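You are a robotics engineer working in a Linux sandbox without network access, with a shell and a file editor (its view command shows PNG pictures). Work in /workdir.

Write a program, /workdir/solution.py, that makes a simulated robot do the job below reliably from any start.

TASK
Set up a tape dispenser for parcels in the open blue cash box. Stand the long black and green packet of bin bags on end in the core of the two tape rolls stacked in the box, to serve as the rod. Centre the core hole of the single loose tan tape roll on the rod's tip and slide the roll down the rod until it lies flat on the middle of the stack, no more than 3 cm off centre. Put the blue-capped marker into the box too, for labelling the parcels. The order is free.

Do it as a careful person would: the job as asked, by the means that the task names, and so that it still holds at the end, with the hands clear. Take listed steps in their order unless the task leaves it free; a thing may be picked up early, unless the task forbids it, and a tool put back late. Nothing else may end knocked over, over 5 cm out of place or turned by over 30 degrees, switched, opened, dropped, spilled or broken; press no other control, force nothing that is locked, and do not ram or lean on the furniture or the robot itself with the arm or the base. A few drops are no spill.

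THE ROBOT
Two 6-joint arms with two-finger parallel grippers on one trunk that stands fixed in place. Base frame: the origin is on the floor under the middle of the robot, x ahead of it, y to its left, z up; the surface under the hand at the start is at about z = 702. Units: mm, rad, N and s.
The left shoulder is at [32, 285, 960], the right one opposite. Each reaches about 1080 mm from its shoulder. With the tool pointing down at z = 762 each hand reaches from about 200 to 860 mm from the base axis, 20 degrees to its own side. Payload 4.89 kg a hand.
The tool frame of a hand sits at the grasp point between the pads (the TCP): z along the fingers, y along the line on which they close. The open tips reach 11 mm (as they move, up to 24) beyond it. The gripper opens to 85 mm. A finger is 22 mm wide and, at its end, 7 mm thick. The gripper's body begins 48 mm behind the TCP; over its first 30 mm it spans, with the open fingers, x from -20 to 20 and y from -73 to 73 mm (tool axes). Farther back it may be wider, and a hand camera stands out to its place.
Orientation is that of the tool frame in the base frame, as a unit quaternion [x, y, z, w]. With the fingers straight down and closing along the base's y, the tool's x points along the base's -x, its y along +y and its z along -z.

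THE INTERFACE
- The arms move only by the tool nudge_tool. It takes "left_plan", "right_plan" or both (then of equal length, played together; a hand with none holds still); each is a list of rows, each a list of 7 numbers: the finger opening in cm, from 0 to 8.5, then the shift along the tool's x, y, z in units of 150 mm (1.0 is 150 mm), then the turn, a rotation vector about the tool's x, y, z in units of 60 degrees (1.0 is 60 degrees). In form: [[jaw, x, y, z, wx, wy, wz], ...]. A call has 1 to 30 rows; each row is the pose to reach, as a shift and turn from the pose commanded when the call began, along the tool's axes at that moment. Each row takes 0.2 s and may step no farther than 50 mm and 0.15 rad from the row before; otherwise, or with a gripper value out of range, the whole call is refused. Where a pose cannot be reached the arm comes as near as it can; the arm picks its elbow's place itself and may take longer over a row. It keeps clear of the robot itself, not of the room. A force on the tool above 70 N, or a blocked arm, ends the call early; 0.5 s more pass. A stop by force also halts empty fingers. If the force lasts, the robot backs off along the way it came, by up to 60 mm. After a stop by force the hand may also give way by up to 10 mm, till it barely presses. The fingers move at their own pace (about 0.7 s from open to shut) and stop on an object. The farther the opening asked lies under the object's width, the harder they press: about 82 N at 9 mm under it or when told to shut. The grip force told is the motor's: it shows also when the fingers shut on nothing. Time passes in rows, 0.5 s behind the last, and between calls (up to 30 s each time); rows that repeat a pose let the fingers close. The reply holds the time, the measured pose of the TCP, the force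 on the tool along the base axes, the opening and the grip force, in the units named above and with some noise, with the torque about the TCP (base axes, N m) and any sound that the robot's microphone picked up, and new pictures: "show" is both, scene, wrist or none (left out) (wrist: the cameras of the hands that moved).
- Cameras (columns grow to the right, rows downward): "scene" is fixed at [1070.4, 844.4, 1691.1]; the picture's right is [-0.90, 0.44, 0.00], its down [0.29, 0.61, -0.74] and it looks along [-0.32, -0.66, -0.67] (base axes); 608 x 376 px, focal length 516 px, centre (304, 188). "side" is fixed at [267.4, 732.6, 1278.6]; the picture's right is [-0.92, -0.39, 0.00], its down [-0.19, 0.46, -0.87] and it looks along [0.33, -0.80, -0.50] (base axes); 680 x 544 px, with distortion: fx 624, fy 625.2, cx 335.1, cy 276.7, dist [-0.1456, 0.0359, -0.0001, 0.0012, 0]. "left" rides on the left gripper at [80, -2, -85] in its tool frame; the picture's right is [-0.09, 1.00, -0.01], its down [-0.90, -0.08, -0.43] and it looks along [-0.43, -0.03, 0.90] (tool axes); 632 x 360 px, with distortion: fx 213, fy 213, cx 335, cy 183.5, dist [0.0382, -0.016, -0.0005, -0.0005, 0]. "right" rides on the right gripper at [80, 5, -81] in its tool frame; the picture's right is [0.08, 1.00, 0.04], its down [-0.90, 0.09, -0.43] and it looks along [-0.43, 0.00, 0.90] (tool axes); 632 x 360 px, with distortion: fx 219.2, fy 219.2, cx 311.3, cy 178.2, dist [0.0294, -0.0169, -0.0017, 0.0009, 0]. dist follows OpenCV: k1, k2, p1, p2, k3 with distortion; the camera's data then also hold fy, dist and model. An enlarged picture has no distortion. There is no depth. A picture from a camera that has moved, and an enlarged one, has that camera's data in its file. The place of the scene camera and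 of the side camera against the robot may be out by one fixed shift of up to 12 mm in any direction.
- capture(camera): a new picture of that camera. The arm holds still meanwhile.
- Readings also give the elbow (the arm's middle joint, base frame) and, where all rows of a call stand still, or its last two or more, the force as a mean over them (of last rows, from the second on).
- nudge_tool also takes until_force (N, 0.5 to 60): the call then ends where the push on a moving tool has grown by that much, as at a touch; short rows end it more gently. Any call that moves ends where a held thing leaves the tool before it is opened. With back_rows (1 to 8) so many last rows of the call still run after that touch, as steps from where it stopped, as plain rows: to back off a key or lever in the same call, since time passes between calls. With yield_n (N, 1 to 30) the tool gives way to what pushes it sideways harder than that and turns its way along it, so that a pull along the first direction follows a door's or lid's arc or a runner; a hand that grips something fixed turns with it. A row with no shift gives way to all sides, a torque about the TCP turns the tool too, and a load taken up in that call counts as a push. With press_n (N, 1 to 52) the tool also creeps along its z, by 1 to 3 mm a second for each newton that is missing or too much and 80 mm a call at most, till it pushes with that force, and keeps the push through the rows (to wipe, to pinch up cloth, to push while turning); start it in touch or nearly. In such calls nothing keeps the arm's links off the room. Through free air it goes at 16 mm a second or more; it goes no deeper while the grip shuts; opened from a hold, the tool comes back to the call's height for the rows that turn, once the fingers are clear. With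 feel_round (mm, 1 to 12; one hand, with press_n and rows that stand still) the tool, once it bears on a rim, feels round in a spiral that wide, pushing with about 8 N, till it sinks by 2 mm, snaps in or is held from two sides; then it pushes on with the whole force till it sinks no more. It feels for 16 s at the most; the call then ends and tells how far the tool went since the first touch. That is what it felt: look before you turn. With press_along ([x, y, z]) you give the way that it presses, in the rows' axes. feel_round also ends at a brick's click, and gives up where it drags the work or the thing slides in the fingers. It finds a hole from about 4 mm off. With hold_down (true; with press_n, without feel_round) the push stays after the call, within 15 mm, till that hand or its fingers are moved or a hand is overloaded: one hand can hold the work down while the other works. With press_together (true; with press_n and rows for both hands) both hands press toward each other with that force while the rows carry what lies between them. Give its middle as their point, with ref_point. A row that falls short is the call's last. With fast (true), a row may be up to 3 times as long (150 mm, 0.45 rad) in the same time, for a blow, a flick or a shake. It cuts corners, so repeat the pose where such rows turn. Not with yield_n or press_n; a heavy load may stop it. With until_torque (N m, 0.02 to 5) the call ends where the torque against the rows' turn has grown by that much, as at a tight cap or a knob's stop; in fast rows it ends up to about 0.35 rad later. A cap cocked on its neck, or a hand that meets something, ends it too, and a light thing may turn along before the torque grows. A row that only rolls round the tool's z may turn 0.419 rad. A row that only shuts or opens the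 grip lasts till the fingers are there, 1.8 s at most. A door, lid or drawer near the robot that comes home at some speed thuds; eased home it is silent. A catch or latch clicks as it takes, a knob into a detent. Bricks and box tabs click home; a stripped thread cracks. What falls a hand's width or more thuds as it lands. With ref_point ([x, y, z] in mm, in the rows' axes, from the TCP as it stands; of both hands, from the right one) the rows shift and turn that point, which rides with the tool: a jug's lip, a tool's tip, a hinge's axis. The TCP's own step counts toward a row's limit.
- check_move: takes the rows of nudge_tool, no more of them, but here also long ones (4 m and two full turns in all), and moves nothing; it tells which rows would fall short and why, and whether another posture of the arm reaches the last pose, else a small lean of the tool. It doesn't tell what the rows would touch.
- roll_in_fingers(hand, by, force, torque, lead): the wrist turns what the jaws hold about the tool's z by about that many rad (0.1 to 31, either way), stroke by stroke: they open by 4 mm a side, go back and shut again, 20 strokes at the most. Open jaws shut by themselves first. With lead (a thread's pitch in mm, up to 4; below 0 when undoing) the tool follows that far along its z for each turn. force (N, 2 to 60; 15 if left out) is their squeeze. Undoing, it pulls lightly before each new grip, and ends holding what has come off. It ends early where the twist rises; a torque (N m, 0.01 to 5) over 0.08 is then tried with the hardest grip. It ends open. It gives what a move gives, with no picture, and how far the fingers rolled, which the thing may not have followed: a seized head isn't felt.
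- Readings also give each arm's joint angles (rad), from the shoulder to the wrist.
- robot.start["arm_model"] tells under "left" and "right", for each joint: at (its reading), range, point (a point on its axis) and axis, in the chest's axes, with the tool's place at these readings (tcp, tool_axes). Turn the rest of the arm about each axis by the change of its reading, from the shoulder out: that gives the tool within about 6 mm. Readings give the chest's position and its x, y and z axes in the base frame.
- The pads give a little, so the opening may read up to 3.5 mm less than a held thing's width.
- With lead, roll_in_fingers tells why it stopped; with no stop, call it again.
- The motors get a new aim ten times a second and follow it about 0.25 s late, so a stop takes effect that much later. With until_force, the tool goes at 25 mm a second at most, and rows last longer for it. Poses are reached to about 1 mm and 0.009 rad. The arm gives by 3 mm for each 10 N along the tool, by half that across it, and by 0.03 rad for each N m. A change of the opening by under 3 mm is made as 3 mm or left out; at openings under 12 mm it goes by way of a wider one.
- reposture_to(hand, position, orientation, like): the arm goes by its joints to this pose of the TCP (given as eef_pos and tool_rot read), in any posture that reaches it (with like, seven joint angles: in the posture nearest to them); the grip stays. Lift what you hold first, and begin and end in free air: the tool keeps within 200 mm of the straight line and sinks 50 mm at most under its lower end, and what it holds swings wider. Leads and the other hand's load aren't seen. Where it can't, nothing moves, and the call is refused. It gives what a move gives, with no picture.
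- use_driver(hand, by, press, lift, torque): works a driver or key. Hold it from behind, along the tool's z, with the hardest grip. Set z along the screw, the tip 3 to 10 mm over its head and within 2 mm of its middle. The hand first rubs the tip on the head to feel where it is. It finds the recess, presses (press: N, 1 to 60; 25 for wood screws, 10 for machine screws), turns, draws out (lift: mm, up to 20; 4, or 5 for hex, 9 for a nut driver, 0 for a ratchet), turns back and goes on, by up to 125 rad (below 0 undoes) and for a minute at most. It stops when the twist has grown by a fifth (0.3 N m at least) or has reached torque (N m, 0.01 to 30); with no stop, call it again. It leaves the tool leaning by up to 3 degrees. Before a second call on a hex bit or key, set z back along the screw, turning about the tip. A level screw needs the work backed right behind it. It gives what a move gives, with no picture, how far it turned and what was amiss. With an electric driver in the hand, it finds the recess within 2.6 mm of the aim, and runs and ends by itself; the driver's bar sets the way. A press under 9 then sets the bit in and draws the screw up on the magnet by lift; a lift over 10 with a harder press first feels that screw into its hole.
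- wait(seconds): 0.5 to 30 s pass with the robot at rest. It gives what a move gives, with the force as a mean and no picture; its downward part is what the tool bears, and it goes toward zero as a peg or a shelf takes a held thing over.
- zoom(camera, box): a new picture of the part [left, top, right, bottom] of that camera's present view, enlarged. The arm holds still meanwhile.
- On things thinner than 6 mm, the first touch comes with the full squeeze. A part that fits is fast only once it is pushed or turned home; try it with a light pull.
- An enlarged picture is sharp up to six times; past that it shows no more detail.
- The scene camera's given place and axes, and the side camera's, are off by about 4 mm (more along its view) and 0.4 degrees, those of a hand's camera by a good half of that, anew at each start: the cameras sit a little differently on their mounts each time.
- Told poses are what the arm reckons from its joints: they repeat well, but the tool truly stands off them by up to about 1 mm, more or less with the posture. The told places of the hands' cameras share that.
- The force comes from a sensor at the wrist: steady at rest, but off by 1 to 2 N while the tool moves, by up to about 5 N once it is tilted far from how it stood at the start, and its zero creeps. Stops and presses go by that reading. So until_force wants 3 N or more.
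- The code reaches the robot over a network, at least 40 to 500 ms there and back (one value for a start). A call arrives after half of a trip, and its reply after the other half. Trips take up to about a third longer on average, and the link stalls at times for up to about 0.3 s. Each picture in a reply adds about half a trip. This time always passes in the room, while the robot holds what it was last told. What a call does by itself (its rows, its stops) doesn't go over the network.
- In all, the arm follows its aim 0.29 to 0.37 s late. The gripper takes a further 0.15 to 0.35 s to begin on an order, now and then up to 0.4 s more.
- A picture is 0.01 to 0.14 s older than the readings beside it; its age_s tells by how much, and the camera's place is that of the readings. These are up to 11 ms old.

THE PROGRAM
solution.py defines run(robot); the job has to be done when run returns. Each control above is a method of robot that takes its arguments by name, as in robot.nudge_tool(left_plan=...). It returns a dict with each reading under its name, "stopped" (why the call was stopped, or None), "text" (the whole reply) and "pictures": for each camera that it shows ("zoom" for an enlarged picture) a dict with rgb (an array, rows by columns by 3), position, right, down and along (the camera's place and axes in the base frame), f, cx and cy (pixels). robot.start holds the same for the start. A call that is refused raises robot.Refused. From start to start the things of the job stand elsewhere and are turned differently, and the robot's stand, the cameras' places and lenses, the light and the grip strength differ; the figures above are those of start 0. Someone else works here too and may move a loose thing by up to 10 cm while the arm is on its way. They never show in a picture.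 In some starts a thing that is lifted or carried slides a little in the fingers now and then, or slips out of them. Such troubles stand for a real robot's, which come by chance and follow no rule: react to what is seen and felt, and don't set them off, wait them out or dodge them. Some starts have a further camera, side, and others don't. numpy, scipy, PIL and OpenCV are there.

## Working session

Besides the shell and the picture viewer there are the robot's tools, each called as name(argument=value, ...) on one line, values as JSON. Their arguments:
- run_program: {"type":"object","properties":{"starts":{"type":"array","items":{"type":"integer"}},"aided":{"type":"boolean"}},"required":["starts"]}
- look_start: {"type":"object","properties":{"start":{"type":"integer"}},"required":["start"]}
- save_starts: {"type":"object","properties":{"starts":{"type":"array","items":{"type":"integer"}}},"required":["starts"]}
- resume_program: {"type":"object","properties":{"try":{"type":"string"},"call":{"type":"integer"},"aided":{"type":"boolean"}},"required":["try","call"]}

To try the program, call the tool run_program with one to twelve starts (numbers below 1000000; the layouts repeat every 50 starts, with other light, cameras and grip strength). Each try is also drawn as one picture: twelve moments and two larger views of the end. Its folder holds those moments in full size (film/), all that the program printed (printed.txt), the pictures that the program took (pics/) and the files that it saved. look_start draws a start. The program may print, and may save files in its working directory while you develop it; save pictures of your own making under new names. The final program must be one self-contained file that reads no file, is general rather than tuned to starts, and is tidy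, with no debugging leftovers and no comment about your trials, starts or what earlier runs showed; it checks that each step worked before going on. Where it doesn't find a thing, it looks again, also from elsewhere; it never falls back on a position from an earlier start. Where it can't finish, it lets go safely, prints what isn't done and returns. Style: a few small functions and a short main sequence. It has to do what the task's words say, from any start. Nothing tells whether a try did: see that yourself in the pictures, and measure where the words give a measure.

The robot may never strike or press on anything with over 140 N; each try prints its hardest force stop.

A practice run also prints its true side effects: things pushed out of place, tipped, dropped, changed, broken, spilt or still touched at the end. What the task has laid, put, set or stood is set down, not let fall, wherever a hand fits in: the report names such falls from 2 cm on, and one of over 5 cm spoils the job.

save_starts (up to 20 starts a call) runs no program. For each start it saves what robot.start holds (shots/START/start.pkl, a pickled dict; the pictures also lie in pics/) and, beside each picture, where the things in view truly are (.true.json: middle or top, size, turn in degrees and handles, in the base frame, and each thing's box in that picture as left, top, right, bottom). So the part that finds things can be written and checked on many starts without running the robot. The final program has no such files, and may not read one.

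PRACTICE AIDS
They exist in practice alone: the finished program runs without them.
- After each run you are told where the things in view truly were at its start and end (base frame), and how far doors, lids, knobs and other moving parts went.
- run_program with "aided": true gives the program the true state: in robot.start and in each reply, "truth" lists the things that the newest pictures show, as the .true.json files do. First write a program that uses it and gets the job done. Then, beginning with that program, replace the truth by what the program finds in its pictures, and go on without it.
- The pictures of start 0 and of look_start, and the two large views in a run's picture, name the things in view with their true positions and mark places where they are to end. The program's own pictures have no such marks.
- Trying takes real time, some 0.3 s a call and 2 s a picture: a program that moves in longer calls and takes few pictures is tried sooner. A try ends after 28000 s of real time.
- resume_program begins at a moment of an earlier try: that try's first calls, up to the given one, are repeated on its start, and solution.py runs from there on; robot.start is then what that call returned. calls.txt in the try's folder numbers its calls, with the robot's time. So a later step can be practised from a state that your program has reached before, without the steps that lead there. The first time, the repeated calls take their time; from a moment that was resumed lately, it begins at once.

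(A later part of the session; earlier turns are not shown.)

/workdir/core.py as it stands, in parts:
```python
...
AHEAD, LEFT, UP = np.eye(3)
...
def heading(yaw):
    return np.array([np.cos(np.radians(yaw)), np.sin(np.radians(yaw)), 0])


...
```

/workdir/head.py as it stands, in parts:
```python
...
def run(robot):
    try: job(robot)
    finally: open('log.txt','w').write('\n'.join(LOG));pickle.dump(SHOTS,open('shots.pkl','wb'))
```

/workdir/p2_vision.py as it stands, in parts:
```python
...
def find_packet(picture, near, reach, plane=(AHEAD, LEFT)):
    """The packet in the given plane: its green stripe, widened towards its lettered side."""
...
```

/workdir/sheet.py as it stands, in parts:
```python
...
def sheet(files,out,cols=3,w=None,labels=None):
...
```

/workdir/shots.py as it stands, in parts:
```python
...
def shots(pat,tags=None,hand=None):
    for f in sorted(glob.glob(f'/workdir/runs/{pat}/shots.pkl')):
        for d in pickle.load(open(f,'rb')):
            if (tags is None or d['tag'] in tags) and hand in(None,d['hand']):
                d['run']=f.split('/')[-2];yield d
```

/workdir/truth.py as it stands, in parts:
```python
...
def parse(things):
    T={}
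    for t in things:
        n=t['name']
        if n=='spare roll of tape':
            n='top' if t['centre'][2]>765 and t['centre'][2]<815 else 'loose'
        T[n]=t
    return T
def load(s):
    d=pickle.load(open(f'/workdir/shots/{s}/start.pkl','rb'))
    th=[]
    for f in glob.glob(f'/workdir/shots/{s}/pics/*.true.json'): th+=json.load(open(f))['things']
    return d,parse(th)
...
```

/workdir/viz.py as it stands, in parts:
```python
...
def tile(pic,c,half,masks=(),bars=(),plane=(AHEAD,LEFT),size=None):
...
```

```bash
cd /workdir && cat p2_vision.py
```

```text
# ---------------------------------------------------------------- seeing

def colours(picture, points):
    """Red, green and blue at a grid of points, in units of the scene's grey; 0 out of view."""
    rgb = picture["rgb"].astype(np.float32)
    few = rgb[::4, ::4].reshape(-1, 3)
    greys = few[(few.min(1) > 45) & (few.max(1) < 1.5 * few.min(1))]
    rgb /= np.median(greys, axis=0) if len(greys) else 128
    rays = points - picture["position"]
    depth = np.maximum(rays @ picture["along"], 1)
    x, y = rays @ picture["right"] / depth, rays @ picture["down"] / depth
    k1, k2, p1, p2, k3 = picture.get("dist", np.zeros(5))
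    r2 = np.minimum(x * x + y * y, 3)
    gain = 1 + r2 * (k1 + r2 * (k2 + r2 * k3))
    x, y = (x * gain + 2 * p1 * x * y + p2 * (r2 + 2 * x * x),
            y * gain + 2 * p2 * x * y + p1 * (r2 + 2 * y * y))
    columns = picture["cx"] + picture["f"] * x - 0.5
    rows = picture["cy"] + picture.get("fy", picture["f"]) * y - 0.5
    return cv2.split(cv2.remap(rgb, np.float32(columns), np.float32(rows), cv2.INTER_LINEAR))


def grid(centre, half_a, half_b=None, a=AHEAD, b=LEFT, step=1):
    """Points of a rectangle in the plane of a and b, one row for each step along a."""
    half_b = half_a if half_b is None else half_b
    i, j = np.mgrid[-half_a:half_a + 0.5:step, -half_b:half_b + 0.5:step]
    return centre + i[..., None] * a + j[..., None] * b


def is_green(r, g, b):
    return g > 1.25 * np.maximum(r, b) + 0.06


def is_blue(r, g, b):
    return (b > 1.5 * r + 0.1) & (b > 1.1 * g)


def is_tan(r, g, b):
    return (np.minimum(r, g) > 1.15 * b + 0.05) & (r < 1.7 * g)


def is_red(r, g, b):
    return (r > 1.6 * g + 0.1) & (g < 1.3 * b + 0.03)


def patches(mask, smallest):
    """The connected patches of a mask as lists of (row, column), largest first."""
    labels, _ = ndimage.label(mask)
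    sizes = np.bincount(labels.ravel())[1:]
    return [np.argwhere(labels == k + 1) for k in np.argsort(-sizes)[:40] if sizes[k] >= smallest]


def enclose(cells, points):
    """The smallest rectangle round some cells of a grid."""
    steps = np.array([points[1, 0], points[0, 1]]) - points[0, 0]
    corners = points[0, 0] + cv2.boxPoints(cv2.minAreaRect(np.float32(cells))) @ steps
    short, long = sorted(np.diff(corners[:3], axis=0), key=np.linalg.norm)
    length = np.linalg.norm(long)
    return Bar(corners.mean(0), long / length, length + 1, np.linalg.norm(short) + 1)


def fit_ring(picture, centre):
    """Middle and radius of the circle where core and tape meet, and the share of it in view."""
    spokes = np.array([heading(angle) for angle in range(0, 360, 5)])
    radii = np.arange(-6, 6, 0.25) + TAPE_RADIUS
    r, g, b = colours(picture, centre + spokes[:, None] * radii[:, None])
    rise = ndimage.gaussian_filter1d(r + g, 3, axis=1, order=1, mode="nearest")
    edge, clear = radii[rise.argmax(1)], rise.max(1) > 0.015
    design, good = np.c_[spokes[:, :2], np.ones(len(spokes))], clear
    for tolerance in (4, 2, 1, 1):
        fit = np.linalg.lstsq(design[good], edge[good], rcond=None)[0]
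        good = clear & (abs(design @ fit - edge) < tolerance)
    return centre + at_height(fit, 0), fit[2], good.mean()


def find_ring(picture, near, reach):
    """The top face of a flat roll at the height of `near`; its width is that of the core."""
    points = grid(near, reach + 50)
    r, g, b = colours(picture, points)
    slope = np.array(np.gradient(cv2.GaussianBlur(np.log(r + g + 0.3), (0, 0), 1.5)))
    slope /= np.hypot(*slope) + 0.02
    offsets = np.mgrid[-48:49, -48:49]
    radius = np.hypot(*offsets)
    edge, face = abs(radius - TAPE_RADIUS) < 1.5, abs(radius - TAPE_RADIUS - 5) < 2
    score = sum(cv2.filter2D(s, -1, edge * o / TAPE_RADIUS) for s, o in zip(slope, offsets))
    score *= cv2.filter2D(np.float32(is_tan(r, g, b)), -1, face / face.sum()) > 0.4
    if score.max() < 0.4 * edge.sum():
        return None
    centre, radius, share = fit_ring(picture, points.reshape(-1, 3)[score.argmax()])
    if share < 0.5 or abs(radius - TAPE_RADIUS) > 3:
        return None
    return Bar(centre, width=2 * radius)


def find_box(picture, stack):
    """The rim of the box round the stack, pointing from its front wall to its lid."""
    points = grid(stack + UP * (BOX_RIM - STACK_HEIGHT) - AHEAD * 60, 90, 180)
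    body = is_blue(*colours(picture, points)) | (apart(points, stack) < 70)
    body = ndimage.binary_opening(ndimage.binary_fill_holes(body), iterations=10)
    inside = points[tuple(patches(body, 1)[0].T)]
    middle = inside.mean(0)

    def walls(yaw):
        """How far the front, left and right walls lie from the middle."""
        ways = np.array([heading(yaw + turn) for turn in (180, 90, -90)])
        return np.percentile((inside - middle) @ ways.T, 99.7, axis=0) + 1

    yaw = min(np.arange(-25, 25, 0.5), key=lambda yaw: walls(yaw).sum())
    front, left, right = walls(yaw)
    width, depth = left + right, 0.66 * (left + right)
    centre = middle + heading(yaw) * (depth / 2 - front) + heading(yaw + 90) * (left - right) / 2
    plausible = 210 < width < 275 and apart(centre, stack) < 35
    return Bar(centre, heading(yaw), depth, width) if plausible else None


def find_packet(picture, near, reach, plane=(AHEAD, LEFT)):
    """The packet in the given plane: its green stripe, widened towards its lettered side."""
    points = grid(near, reach + 100, None, *plane)
    green = patches(ndimage.binary_opening(is_green(*colours(picture, points))), 50)
    if not green or len(green[0]) < 150:
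        return None
    parts = [part for part in green if cdist(part[::20], green[0][::20]).min() < 60]
    stripe = enclose(np.vstack(parts), points)
    across = np.cross(np.cross(*plane), stripe.along)
    spare = max(PACKET_WIDTH - stripe.width, 0) / 2

    def lettering(side):
        middle = stripe.centre + side * across * PACKET_WIDTH / 2
        reds = colours(picture, grid(middle, 70, spare, stripe.along, across, 2))[0]
        return np.abs(np.diff(np.log(reds + 0.2), axis=0)).mean()

    return stripe._replace(centre=stripe.centre + max(1, -1, key=lettering) * spare * across)


def find_marker(picture, near, reach):
    """The marker lying at the height of `near`, pointing from its cap to its tail."""
    points = grid(near, reach + 80)
    for cells in patches(ndimage.binary_opening(is_blue(*colours(picture, points)), iterations=2), 250):
        cap = enclose(cells, points)
        if not (30 < cap.length < 75 and 8 < cap.width < 24):
            continue

        def barrel(yaw):
            """How well a white line with blue rings runs this way from the cap."""
            strip = grid(cap.centre + heading(yaw) * 62, 30, 12, heading(yaw), heading(yaw + 90))
            r, _, b = colours(picture, strip)
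            profile = (2 * b - r).mean(0)
            return profile[7:18].mean() - profile[[0, 1, -2, -1]].mean()

        yaw = max(bearing(cap.along) + np.r_[-10:11, 170:191], key=barrel)
        if barrel(yaw) > 0.1:
            centre = cap.centre + heading(yaw) * (MARKER_LENGTH - cap.length) / 2
            return Bar(centre, heading(yaw), MARKER_LENGTH, cap.width)
    return None


def find_tip(picture, stack):
    """The top of the packet standing in the stack, seen from above."""
    points = grid(stack + UP * 50, 60)
    green = ndimage.binary_opening(is_green(*colours(picture, points)))
    if green.sum() < 400:
        return None
    centre, radius = cv2.minEnclosingCircle(np.float32(points[green][:, :2]))
    return at_height(centre, stack[2] + PACKET_LENGTH - 2 * ROLL_HEIGHT) if radius < 40 else None
```

```bash
cd /workdir && cat head.py job2.py; cat truth.py shots.py viz.py sheet.py ev1.py
```

```text
import numpy as np, pickle
from scipy.spatial.transform import Rotation as Rot
UP=np.array([0,0,1.])
def heading(y): return np.array([np.cos(np.radians(y)),np.sin(np.radians(y)),0])
def bearing(v): return np.degrees(np.arctan2(v[1],v[0]))
def wrap(a): return (a+180)%360-180
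DOWN=np.diag([-1.,1,-1])
def axes(yaw,pitch,roll=0): return Rot.from_euler('ZYX',[yaw,pitch,roll],degrees=True).as_matrix()@DOWN
LOG=[];SHOTS=[]
class Arm:
    def __init__(s,robot,name):
        s.r=robot;s.n=name;s.last=robot.start;s.yaw=0;s.jaw=85;s.yaw,s.pitch,_=s.angles()
    @property
    def p(s): return np.array(s.last[s.n+'_eef_pos'])
    @property
    def R(s): return Rot.from_quat(s.last[s.n+'_tool_rot']).as_matrix()
    def angles(s):
        a=Rot.from_matrix(s.R@DOWN).as_euler('ZYX',degrees=True);a[0]=s.yaw+wrap(a[0]-s.yaw);return a
    def rows(s,p,yaw,pitch,step=35,turn=7):
        a=s.angles();d=np.array([yaw,pitch,0])-a
        n=int(max(np.linalg.norm(p-s.p)/step,np.linalg.norm(d)/turn))+1
        out=[]
        for t in np.arange(1,n+1)/n:
            w=Rot.from_matrix(s.R.T@axes(*(a+t*d))).as_rotvec(degrees=True)
            out.append([s.jaw/10,*(s.R.T@(p-s.p)*t/150),*(w/60)])
        return out
    def go(s,p,yaw=None,pitch=None,step=35,**k):
        p=np.array(p,float);yaw=s.yaw if yaw is None else yaw;pitch=s.pitch if pitch is None else pitch
        rows=s.rows(p,yaw,pitch,step)
        if len(rows)>30:
            s.go((p+s.p)/2,(yaw+s.yaw)/2,(pitch+s.pitch)/2,step,**k)
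            return s.go(p,yaw,pitch,step,**k)
        s.last=s.r.nudge_tool(**{s.n+'_plan':rows},**k)
        s.yaw,s.pitch=yaw,pitch
        s.say(p)
        return s.last
    def say(s,p):
        l=s.last;n=s.n
        extra=[x for x in l['text'].split('\n') if not x.startswith(('left','right','chest','clock'))];extra=[e.replace('the force on the tool changed by as much as was asked; the commanded pose now lies on the row','TOUCH#').split('#')[0] for e in extra]
        LOG.append(f"{l['clock']} {n} {s.p} err {np.linalg.norm(p-s.p):.1f} {np.degrees(Rot.from_matrix(s.R.T@axes(s.yaw,s.pitch)).magnitude()):.1f} y{s.yaw:.0f} p{s.pitch:.0f} o {l[n+'_opening']} g {l[n+'_grasp_force']} F {l[n+'_contact_force']} T {l[n+'_wrist_torque']} {str(extra)[:200] if extra else ''}")
    def grip(s,jaw):
        s.jaw=jaw
        s.last=s.r.nudge_tool(**{s.n+'_plan':[[jaw/10,0,0,0,0,0,0]]*2});s.say(s.p)
    def can(s,p,yaw,pitch):
        o=s.r.check_move(**{s.n+'_plan':s.rows(p,yaw,pitch,60,15)})
        LOG.append('check '+str((p,yaw,pitch))+str({k:v for k,v in o.items() if k not in('truth','pictures')})[:700])
        return o
    def look(s,tag):
        o=s.r.capture(camera=s.n)
        T={};SHOTS.append(dict(tag=tag,hand=s.n,truth=o['truth'],p=s.p,R=s.R,jaw=s.last[s.n+'_opening'],pic=o['pictures'][s.n]))
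        for t in o['truth']:
            T.setdefault(t['name'],[]).append(t)
        LOG.append(tag+' '+str([(t['name'][:9],t['centre'],t.get('yaw'),t.get('tilt'),(s.R.T@(t['centre']-s.p)).round().tolist()) for t in o['truth'] if t['name'][:6] in ('roll o','spare ','marker') and np.linalg.norm(t['centre']-s.p)<150]))
        return T
    def above(s,P,h,yaw):
        s.go(P+UP*h-axes(yaw,25)@[80,0,-84],yaw,25)
def run(robot):
    try: job(robot)
    finally: open('log.txt','w').write('\n'.join(LOG));pickle.dump(SHOTS,open('shots.pkl','wb'))
def job(robot):
    L=Arm(robot,'left');R=Arm(robot,'right')
    L.above(np.array([660,200,700.]),450,0);T=L.look('survey')
    R.above(np.array([700,-330,700.]),450,0);T2=R.look('survey')
    box=T['cash box'][0];table=box['foot_top_z'][0];byaw=box['yaw']+90
    st=np.array(T['roll of packing tape'][0]['centre']);st[2]=table+119
    u,v=heading(byaw),heading(byaw+90)
    L.above(st,250,0);L.look('box')
    def mk(T):
        a,b=np.array(T['marker pen'][0]['centre']),np.array(T["marker's cap"][0]['centre'])
        y=bearing(a-b);return b+heading(y)*8,y
    g,y=mk(T)
    L.above(g+heading(y)*20,280,y);g,y=mk(L.look('marker'))
    for i in range(3):
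        L.jaw=35;L.go(g+UP*70-axes(y,-15)[:,2]*20,y,-15);g2,y=mk(L.look('premarker'))
        if np.linalg.norm(g-g2)<3:break
        LOG.append('MOVED marker');g=g2;L.go(L.p+UP*60)
    p=g-axes(y,-15)[:,2]*20
    L.go(p+UP*15);L.go(p-UP*10,step=2,until_force=4);L.go(L.p+UP*1.5);L.look('atmarker')
    L.grip(9)
    L.go(L.p+UP*100);L.look('H-lifted')
    p=st+v*65-u*(11+41);p[2]=table+10;p-=axes(byaw,-15)[:,2]*20
    L.go(p+UP*100+v*60,byaw);L.go(p+UP*80+v*10);L.look('H-overbox')
    L.go(p+UP*50,until_force=6);L.go(p+UP*10,until_force=6);L.go(p-UP*10,step=2,until_force=4);L.go(L.p+UP*1.5)
    L.grip(20);L.look('H-released')
    L.go(L.p+UP*60);L.go(L.p+UP*120+v*10);L.jaw=85
    L.above(st,250,0);L.look('box')
    L.go(st+heading(120)*235+UP*215,-60,-40);L.look('watch')
    A=28
    def pk(T):
        t=T['roll of bin bags'][0];return np.array(t['centre']),t['yaw'],t['size']
    def lo(T): return np.array(max(T['spare roll of tape'],key=lambda t:np.linalg.norm(t['centre']-st))['centre'])+UP*29
    roll=lo(T2)
    G=np.array([(x,y,z) for x,y,z in[(11,50,18),(13,68,-22),(14,72,-75),(38,38,-100),(40,40,-160),(45,45,-240)] for x in(-x,x) for y in(-y,0,y)])
    def plan(c,a,size):
        base=np.degrees(R.last['right_joint angles'][0]);base=bearing(c-[60,-420,0])-13
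        out=[]
        for y in [wrap(a-base)+base,wrap(a+180-base)+base]:
            g=c+heading(y)*(144-size[0]/2)+UP*8
            P=g+G@axes(y,A).T;Q=(P-st)@np.array([u,v,UP]).T;z=P[:,2]-table
            cl=min(np.maximum(np.hypot(*(P-roll)[:,:2].T)-50,z-58).min(),np.max([abs(Q[:,1])-125,abs(Q[:,0]+10)-85,z-56],0).min(),np.max([abs(Q[:,1])-125,abs(Q[:,0]-110)-40,z-230],0).min())
            ok='every row' in R.can(g+UP*130,y,A)['text']
            out.append((min(cl,20)+100*ok-.1*max(0,Q[:,0].max()-120)-abs(y-30)/100,y,g,cl))
        LOG.append('plan '+str([(round(o[0]),round(o[1]),round(o[3])) for o in out]))
        return max(out,key=lambda o:o[0])[1:3]
    c,a,size=pk(T2)
    for i in range(3):
        y,g=plan(c,a,size)
        R.go([*R.p[:2],table+260]);R.go(g+UP*230,y,A);R.go(g+UP*140,y,A);c2,a,size=pk(R.look('packet'))
        if np.linalg.norm(c-c2)<3:
            R.go(g+UP*60,y,A);c2,a,size=pk(R.look('prepacket'))
        if np.linalg.norm(c-c2)<3:break
        LOG.append('MOVED packet');c=c2
    R.jaw=72;R.go(g,until_force=8);R.look('atpacket');R.grip(size[1]-7);R.look('H-gripped')
    R.go(R.p+UP*30);R.look('H-lifted')
    R.go(R.p+UP*200);R.look('H-lifted')
    h=heading(30)
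    R.go(st-h*170+UP*175,30,A-90);R.look('H-turned')
    R.go(st-h*8+UP*175);c=pk(R.look('H-overstack'))[0];L.look('overstack')
    F=R.R.T@(c-UP*size[0]/2-R.p)
    def foot(z,lean,**k): return R.go(st+UP*z-axes(30,A-90+lean)@F,30,A-90+lean,**k)
    foot(15,0);foot(-60,0,until_force=5);foot(-108,4.5,until_force=5);foot(-126,4.5,step=2,until_force=4);R.look('H-down');L.look('down')
    R.grip(size[1]+4);R.grip(72)
    R.go(R.p-R.R[:,2]*70);R.jaw=85;R.look('back');L.look('rod')
    R.go(R.p+UP*100)
    R.above(st,260,0);T=R.look('rod')
    rod=pk(T)[0];LOG.append(f"ROD {np.round((rod-st)@h,1)} {np.round((rod-st)@heading(120),1)} tilt {T['roll of bin bags'][0]['tilt']}")
    c=roll
    R.above(c,300,0);c=lo(R.look('roll'))
    for i in range(3):
        y=-60;R.jaw=40
        g=c-heading(y+90)*42.2
        R.go(g+UP*70,y,0);c2=lo(R.look('preroll'))
        if np.linalg.norm(c-c2)<3:break
        LOG.append('MOVED roll');c=c2
    R.go(g-UP*2,until_force=8);R.look('atroll');R.grip(8);R.look('H-gripped')
    R.go(R.p+UP*30);R.look('H-lifted')
    R.go([*R.p[:2],st[2]+170]);R.look('H-lifted')
    tip=st+(rod-st)*2;tip[2]=table+3+size[0]
    R.go(tip-h*42.2+UP*90-v*200-u*50)
    R.go(tip-h*42.2+UP*75);R.look('H-overrod');L.look('overrod')
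    R.go([*(tip*.7+st*.3-h*42.2)[:2],st[2]+56+30],until_force=5);R.look('H-onrod');L.look('onrod')
    R.go(st-h*42.2+UP*(56+10)+(tip-st)*[.25,.25,0],until_force=5)
    R.go(R.p-UP*20,step=2,until_force=4);R.look('H-down');L.look('down')
    R.grip(21);R.go(R.p+UP*80);R.jaw=85
    R.above(st,280,0);T=R.look('final');L.look('final')
    LOG.append('FINAL '+str([(t['name'][:9],(t['centre']-st).tolist(),t['tilt']) for k in T for t in T[k] if k[:4] in('roll','spar','mark')]))
import json,pickle,glob,os,numpy as np
def parse(things):
    T={}
    for t in things:
        n=t['name']
        if n=='spare roll of tape':
            n='top' if t['centre'][2]>765 and t['centre'][2]<815 else 'loose'
        T[n]=t
    return T
def load(s):
    d=pickle.load(open(f'/workdir/shots/{s}/start.pkl','rb'))
    th=[]
    for f in glob.glob(f'/workdir/shots/{s}/pics/*.true.json'): th+=json.load(open(f))['things']
    return d,parse(th)
if __name__=='__main__':
  for s in sorted(map(int,os.listdir('shots'))):
    d,T=load(s)
    b=T['cash box'];p=T['roll of bin bags'];m=T['marker pen'];c=T["marker's cap"]
    v=np.subtract(c['centre'],m['centre'])
    print(s,'box',b['centre'][:2],b['size'][0],b['yaw'],b['foot_top_z'][0],'pk',p['centre'][:2],p['yaw'],p['size'][0],p['tilt'],'roll',T['loose']['centre'][:2],T['loose']['size'][0],'mk',np.subtract(m['centre'],b['centre'])[:2],round(np.degrees(np.arctan2(v[1],v[0]))),'f',[round(d['pictures'][k]['f']) for k in('left','right')],len(d['pictures']))
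import pickle,glob,numpy as np
from truth import parse
def shots(pat,tags=None,hand=None):
    for f in sorted(glob.glob(f'/workdir/runs/{pat}/shots.pkl')):
        for d in pickle.load(open(f,'rb')):
            if (tags is None or d['tag'] in tags) and hand in(None,d['hand']):
                d['run']=f.split('/')[-2];yield d
from core import *
from sheet import sheet
def tile(pic,c,half,masks=(),bars=(),plane=(AHEAD,LEFT),size=None):
    pts=grid(np.array(c,float),half,None,*plane);rgb=colours(pic,pts)
    im=np.uint8(np.clip(np.dstack(rgb[::-1])*0.55,0,1)**0.8*255).copy()
    k=(size or im.shape[0])/im.shape[0]
    im=cv2.resize(im,None,fx=k,fy=k)
    for m in masks:
        cs,_=cv2.findContours(cv2.resize(np.uint8(m(*rgb)),im.shape[:2],interpolation=cv2.INTER_NEAREST),cv2.RETR_LIST,cv2.CHAIN_APPROX_NONE);cv2.drawContours(im,cs,-1,(255,0,255),1)
    for b in bars:
        if b is None:continue
        f=lambda P:np.int32(np.stack([(P-pts[0,0])@plane[1],(P-pts[0,0])@plane[0]],-1)*k+k/2)
        if b.length==0: cv2.circle(im,tuple(f(b.centre).tolist()),int(b.width/2*k),(0,0,255),1);continue
        ac=np.cross(np.cross(*plane),b.along);w=50 if b.length!=MARKER_LENGTH else 14
        cv2.polylines(im,[f(np.array([b.centre+i*b.along*b.length/2+j*ac*w/2 for i,j in[(1,1),(1,-1),(-1,-1),(-1,1)]]))],True,(0,0,255),1)
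    return im
import sys,cv2,numpy as np
def sheet(files,out,cols=3,w=None,labels=None):
    ims=[cv2.imread(f) if isinstance(f,str) else f for f in files]
    w=w or ims[0].shape[1]
    ims=[cv2.resize(i,(w,int(i.shape[0]*w/i.shape[1])),interpolation=cv2.INTER_AREA if w<i.shape[1] else cv2.INTER_CUBIC) for i in ims]
    h=max(i.shape[0] for i in ims)
    rows=(len(ims)+cols-1)//cols
    S=np.zeros((rows*h,cols*w,3),np.uint8)
    for k,i in enumerate(ims):
        i=i.copy()
        lab=labels[k] if labels else (files[k][-34:] if isinstance(files[k],str) else str(k))
        cv2.putText(i,lab,(3,12),0,0.4,(0,255,255),1)
        S[k//cols*h:k//cols*h+i.shape[0],k%cols*w:k%cols*w+w]=i
    cv2.imwrite(out,S)
if __name__=='__main__':
    sheet(sys.argv[4:],sys.argv[1],int(sys.argv[2]),int(sys.argv[3]))
from core import *
from shots import shots
from truth import parse
import sys,collections
def e(b,c): return 'NONE' if b is None else '%.0f,%.0f'%tuple((b.centre-c)[:2])
run=None
for d in shots(sys.argv[1]):
    if d['run']!=run: run=d['run'];print('\n',run,end=': ');T={}
    T.update(parse(d['truth']));P=d['pic'];tag=d['tag'];tb=T['cash box']['foot_top_z'][0]
    st=at_height(T['roll of packing tape']['centre'],tb+119)
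    if tag=='box':
        bx=find_box(P,st);B=T['cash box'];print('ring',e(find_ring(P,st,60),st),'box',e(bx,B['centre']),bx and '%.0f %.1f'%(bx.width-B['size'][0],bearing(bx.along)-90-B['yaw']),end=' | ')
    if tag=='watch':print('watch',e(find_ring(P,st,60),st),end=' | ')
    if 'marker' in tag:
        cap=np.array(T["marker's cap"]['centre']);u=heading(bearing(T['marker pen']['centre']-cap));mc=cap+u*(69-T["marker's cap"]['size'][2]/2)
        m=find_marker(P,mc,120);print(tag[:5],e(m,mc),m and round((bearing(m.along)-bearing(u)+180)%360-180),end=' | ')
    if 'packet' in tag or (tag=='survey' and d['hand']=='right'):
        pk=T['roll of bin bags'];c=find_packet(P,np.array(pk['centre']),120);print(tag[:5],e(c,pk['centre']),c and '%.0f %.0f'%(c.length-pk['size'][0],(bearing(c.along)-pk['yaw']+90)%180-90),end=' | ')
    if tag=='overstack':
        pk=T['roll of bin bags'];c=find_packet(P,d['p']-UP*55,40,(heading(30),UP));print('held',c and ((c.centre-pk['centre']).round(),round(c.length-pk['size'][0]),round(np.degrees(np.arctan(c.along@heading(30)/c.along[2])),1).item(),pk['tilt']),end=' | ')
    if 'roll' in tag:
        c=T['loose']['centre']+UP*29;r=find_ring(P,c,120);print(tag[:5],e(r,c),r and round(r.width),end=' | ')
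    if tag=='rod' and d['hand']=='right':
        t=find_tip(P,st);print('tip',None if t is None else (t-st)[:2].round(),(T['roll of bin bags']['centre']-st)[:2],end=' | ')
    if tag=='final' and d['hand']=='right':
        print('final',e(find_ring(P,st+UP*58,50),st),e(find_ring(P,st,50),st),end='')
```

View /workdir/start0/pics/000_side.png

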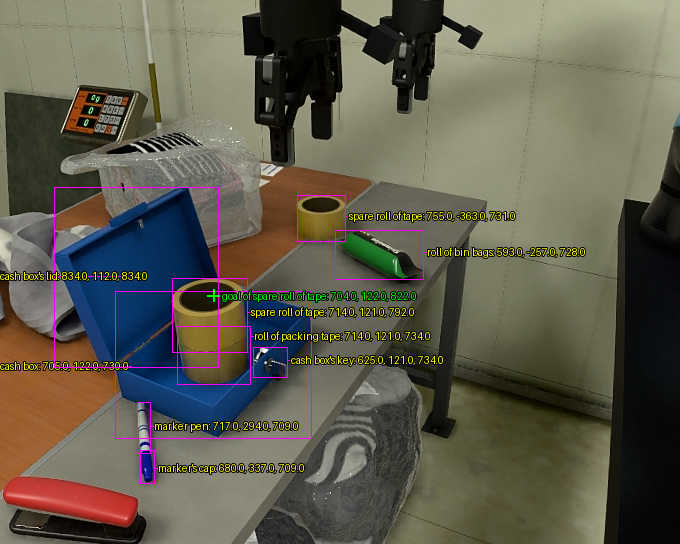

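```bash
cd /workdir && ls runs runs/006_start4 && cat runs/006_start4/log.txt | cut -c1-220 | head -50; cat shots/0/pics/*scene*.true.json | python3 -c "
import json,sys
d=json.load(sys.stdin)
for t in d['things']: print({k:v for k,v in t.items() if k!='box'})"
```

```text
runs:
003_start0
004_start0
005_start0
006_start0
006_start1
006_start2
006_start3
006_start4
006_start5

runs/006_start4:
calls.txt
film
film.png
log.txt
pics
printed.txt
shots.pkl
solution.py
2.8 left [ 697.2  200.9 1040.7] err 1.1 0.1 y0 p25 o 85.3 g 0.1 F [-0.9, 1.3, 0.7] T [-0.17, -0.15, 0.08] 
survey []
5.2 right [ 736.3 -329.3 1039.9] err 1.0 0.2 y0 p25 o 85.3 g 0.0 F [-0.9, -0.2, -0.3] T [0.04, -0.11, 0.0] 
survey []
7.5 left [715.  213.3 953.7] err 0.8 0.1 y0 p25 o 85.3 g 0.1 F [-1.1, 1.1, 0.7] T [-0.15, -0.17, 0.09] 
box []
10.2 left [660.2 378.2 871.2] err 0.9 0.4 y-63 p25 o 85.3 g 0.1 F [0.2, -0.3, 0.5] T [0.02, 0.0, -0.01] 
marker []
12.2 left [633.6 433.2 790.7] err 0.6 0.4 y-63 p-15 o 35.3 g 0.1 F [-0.7, -0.8, 1.5] T [0.18, -0.06, 0.03] 
premarker [('marker pe', [656.0, 388.0, 701.0], 26.0, 90, [-26.0, -0.0, 100.0]), ("marker's ", [632.0, 436.0, 701.0], 26.0, 90, [26.0, -0.0, 86.0])]
13.4 left [634.  433.1 734.8] err 1.0 0.3 y-63 p-15 o 34.9 g 0.1 F [-1.0, 0.4, 1.4] T [0.0, -0.11, 0.04] 
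16.0 left [632.9 433.5 720.2] err 9.9 0.4 y-63 p-15 o 35.3 g 0.1 F [-0.7, 0.4, 2.3] T [0.03, -0.05, 0.05] ['stopped in row 10 (left hand): TOUCH']
16.9 left [634.  433.2 721. ] err 1.3 0.5 y-63 p-15 o 35.3 g 0.1 F [-0.8, -0.4, 1.2] T [0.1, -0.09, 0.05] 
atmarker [('marker pe', [656.0, 388.0, 701.0], 26.0, 90, [-43.0, -0.0, 32.0]), ("marker's ", [632.0, 436.0, 701.0], 26.0, 90, [8.0, -0.0, 18.0])]
18.5 left [632.9 433.7 721.3] err 0.0 0.4 y-63 p-15 o 12.2 g 17.0 F [-0.6, 0.2, 0.9] T [0.0, -0.07, 0.04] 
19.9 left [633.  433.6 821.8] err 0.5 0.1 y-63 p-15 o 7.9 g 0.0 F [-1.3, -0.5, 1.4] T [0.12, -0.15, 0.06] ['stopped in row 3 (left hand): the held thing left the tool; the commanded pose is now the measured one']
H-lifted [('marker pe', [654.0, 394.0, 701.0], 28.0, 90, [-12.0, 1.0, 128.0]), ("marker's ", [628.0, 441.0, 701.0], 28.0, 90, [40.0, -1.0, 114.0])]
22.7 left [609.9 333.6 823.8] err 0.6 0.1 y5 p-15 o 7.9 g 0.1 F [-0.5, -0.3, 0.7] T [0.04, -0.02, 0.01] 
23.8 left [614.2 283.4 804.8] err 0.7 0.1 y5 p-15 o 7.9 g 0.1 F [-0.5, -0.4, 1.1] T [0.06, -0.02, 0.0] 
H-overbox [('spare rol', [678.0, 214.0, 785.0], 95.0, 0, [-51.0, -75.0, 34.0]), ('roll of p', [678.0, 214.0, 727.0], 95.0, 0, [-36.0, -75.0, 90.0])]
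25.9 left [615.9 274.4 774.3] err 0.8 0.1 y5 p-15 o 7.9 g 0.0 F [-0.9, -0.4, 1.2] T [0.08, -0.08, 0.02] 
28.2 left [614.8 273.7 733.9] err 0.7 0.4 y5 p-15 o 7.9 g 0.0 F [0.2, -0.4, 1.3] T [0.08, 0.08, 0.01] 
30.2 left [615.5 273.5 724. ] err 9.7 0.2 y5 p-15 o 7.9 g 0.0 F [0.0, -0.7, 0.9] T [0.11, 0.01, 0.04] ['stopped in row 8 (left hand): TOUCH']
31.1 left [615.6 273.3 725.1] err 0.5 0.4 y5 p-15 o 7.9 g 0.1 F [0.8, -0.5, 0.9] T [0.08, 0.14, 0.03] 
32.6 left [615.6 273.3 725.1] err 0.0 0.4 y5 p-15 o 20.2 g 0.0 F [0.8, -0.5, 1.1] T [0.09, 0.15, 0.03] 
H-released [('spare rol', [678.0, 214.0, 785.0], 95.0, 0, [-71.0, -65.0, -42.0]), ('marker pe', [654.0, 394.0, 701.0], 28.0, 90, [-41.0, 117.0, 35.0]), ('roll of p', [678.0, 214.0, 727.0], 95.0, 0, [-55.0, -65.0, 14.0])]
33.8 left [615.4 273.3 785.3] err 0.3 0.4 y5 p-15 o 20.2 g 0.1 F [0.8, -0.6, 0.8] T [0.1, 0.13, 0.01] 
35.3 left [614.7 283.1 905.2] err 0.3 0.2 y5 p-15 o 20.2 g 0.1 F [0.5, -0.2, 0.9] T [0.02, 0.1, 0.01] 
37.2 left [714.8 214.3 954.2] err 0.4 0.3 y0 p25 o 85.3 g 0.0 F [-1.0, 0.8, 0.0] T [-0.11, -0.13, 0.06] 
box []
40.6 left [ 560.4  416.9 1029. ] err 0.6 0.6 y-60 p-40 o 85.3 g 0.1 F [-1.2, -0.5, 1.5] T [0.19, -0.07, 0.13] 
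watch []
check (array([600.88958693,  21.43367255, 858.        ]), np.float64(116.0), 28){'stopped': None, 'text': 'every row is in reach', 'every row is in reach': ''}
check (array([649.11041307, -77.43367255, 858.        ]), np.float64(-63.99999999999999), 28){'stopped': None, 'text': 'every row is in reach', 'every row is in reach': ''}
plan [(115, 116, 15), (119, -64, 128)]
42.1 right [ 736.3 -329.8  955. ] err 0.5 0.1 y0 p25 o 85.3 g 0.1 F [-0.1, 0.0, 0.1] T [-0.01, -0.05, 0.03] 
44.8 right [648.4 -77.4 956.8] err 1.4 0.2 y-64 p28 o 85.3 g 0.1 F [0.8, 0.6, 0.6] T [-0.11, 0.07, 0.07] 
46.0 right [650.  -77.4 867.6] err 1.0 0.1 y-64 p28 o 85.3 g 0.1 F [0.4, 0.3, 1.1] T [-0.09, 0.0, 0.08] 
packet []
47.4 right [648.7 -77.8 788.4] err 0.7 0.1 y-64 p28 o 85.3 g 0.0 F [0.6, 0.2, 0.9] T [-0.08, 0.04, 0.06] 
prepacket [('roll of b', [625.0, -28.0, 720.0], 116.0, 2, [17.0, 0.0, 86.0])]
50.6 right [648.5 -77.1 727.7] err 0.8 0.3 y-64 p28 o 72.0 g 0.1 F [0.2, 0.3, 1.0] T [-0.09, 0.0, 0.03] 
atpacket [('roll of b', [625.0, -28.0, 720.0], 116.0, 2, [44.0, 0.0, 33.0])]
53.0 right [648.4 -77.1 727.7] err 0.0 0.4 y-64 p28 o 46.8 g 18.3 F [0.1, 0.4, 1.0] T [-0.12, -0.02, 0.02] 
H-gripped [('roll of b', [625.0, -28.0, 720.0], 116.0, 2, [44.0, 1.0, 32.0])]
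54.3 right [648.6 -76.9 757.9] err 0.3 0.5 y-64 p28 o 37.1 g 0.1 F [0.5, 0.6, 0.4] T [-0.09, 0.05, 0.07] ['stopped in row 1 (right hand): the held thing left the tool; the commanded pose is now the measured one']
H-lifted [('roll of b', [625.0, -30.0, 720.0], 117.0, 2, [28.0, -1.0, 58.0])]
56.3 right [648.4 -76.8 957.8] err 0.2 0.3 y-64 p28 o 40.3 g 0.1 F [-0.1, 0.8, 0.3] T [-0.13, -0.05, 0.02] 
H-lifted []
60.9 right [530.8 129.  990.1] err 1.1 0.3 y30 p-62 o 40.3 g 0.0 F [-0.5, 0.7, 1.6] T [-0.12, 0.21, -0.17] 
{'name': 'roll of bin bags', 'centre': [593.0, -257.0, 728.0], 'size': [189.0, 50.0, 53.0], 'yaw': -28.0, 'tilt': 2, 'foot_top_z': [701.0, 755.0]}
{'name': 'cash box', 'centre': [705.0, 122.0, 730.0], 'size': [249.0, 175.0, 56.0], 'yaw': -94.0, 'tilt': 0, 'foot_top_z': [702.0, 758.0]}
{'name': 'spare roll of tape', 'centre': [755.0, -363.0, 731.0], 'size': [100.0, 100.0, 58.0], 'yaw': 52.0, 'tilt': 0, 'foot_top_z': [702.0, 760.0]}
{'name': 'spare roll of tape', 'centre': [714.0, 121.0, 792.0], 'size': [100.0, 100.0, 58.0], 'yaw': 86.0, 'tilt': 0, 'foot_top_z': [763.0, 821.0]}
{'name': 'marker pen', 'centre': [717.0, 294.0, 709.0], 'size': [12.0, 12.0, 126.0], 'yaw': -51.0, 'tilt': 89, 'foot_top_z': [702.0, 716.0]}
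{'name': "cash box's key", 'centre': [625.0, 121.0, 734.0], 'handles': [[601.0, 129.0, 734.0]], 'moves': 'turns', 'axis': [-1.0, 0.07, 0.0], 'pivot': [621.0, 128.0, 734.0], 'now': -0.0, 'shut_open': [0.0, 90.0]}
{'name': "cash box's lid", 'centre': [834.0, 112.0, 834.0], 'handles': [[841.0, 111.0, 922.0]], 'moves': 'turns', 'axis': [0.07, 1.0, 0.0], 'pivot': [790.0, 115.0, 755.0], 'now': 105.0, 'shut_open': [0.0, 105.0]}
{'name': 'roll of packing tape', 'centre': [714.0, 121.0, 734.0], 'size': [100.0, 100.0, 58.0], 'yaw': 86.0, 'tilt': 0, 'foot_top_z': [705.0, 763.0]}
{'name': "marker's cap", 'centre': [680.0, 337.0, 709.0], 'size': [14.0, 14.0, 44.0], 'yaw': -51.0, 'tilt': 89, 'foot_top_z': [702.0, 717.0]}
```

```bash
cd /workdir && cat p1_base.py p2_vision.py > core.py && cat > ev2.py <<'EOF'
from viz import *
from shots import shots
from truth import parse
ims=[];run=None
for d in shots('006*'):
    if d['run']!=run: run=d['run'];T={}
    T.update(parse(d['truth']))
    if d['tag']=='H-overstack': tcp=d['p']
    if d['tag']=='overstack' and run[-1] not in '34':
        pk=T['roll of bin bags'];pl=(-UP,-heading(30));c=find_packet(d['pic'],tcp-UP*55,40,pl)
        print(run,c and ((c.centre-pk['centre']).round(),round(c.length-pk['size'][0]),round(c.width),round(np.degrees(np.arctan(c.along@heading(30)/c.along[2])),1).item(),pk['tilt']))
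        ims.append(tile(d['pic'],tcp-UP*80,140,[is_green],[c],pl,320))
for d in shots('006*',['watch']):
    if d['run'][-1] not in '34': ims.append(cv2.resize(d['pic']['rgb'][:,136:496,::-1],(320,320)))
sheet(ims,'my/held.png',4)
EOF
python3 ev2.py
```

```text
006_start0 (array([-1., -2., -8.]), -20, 51, -0.0, 90)
006_start1 (array([-0.,  0., -4.]), -30, 27, -0.0, 90)
006_start2 (array([-2., -1., -4.]), -19, 35, -3.7, 94)
006_start5 (array([-1., -2., -6.]), -21, 51, -0.0, 90)
```

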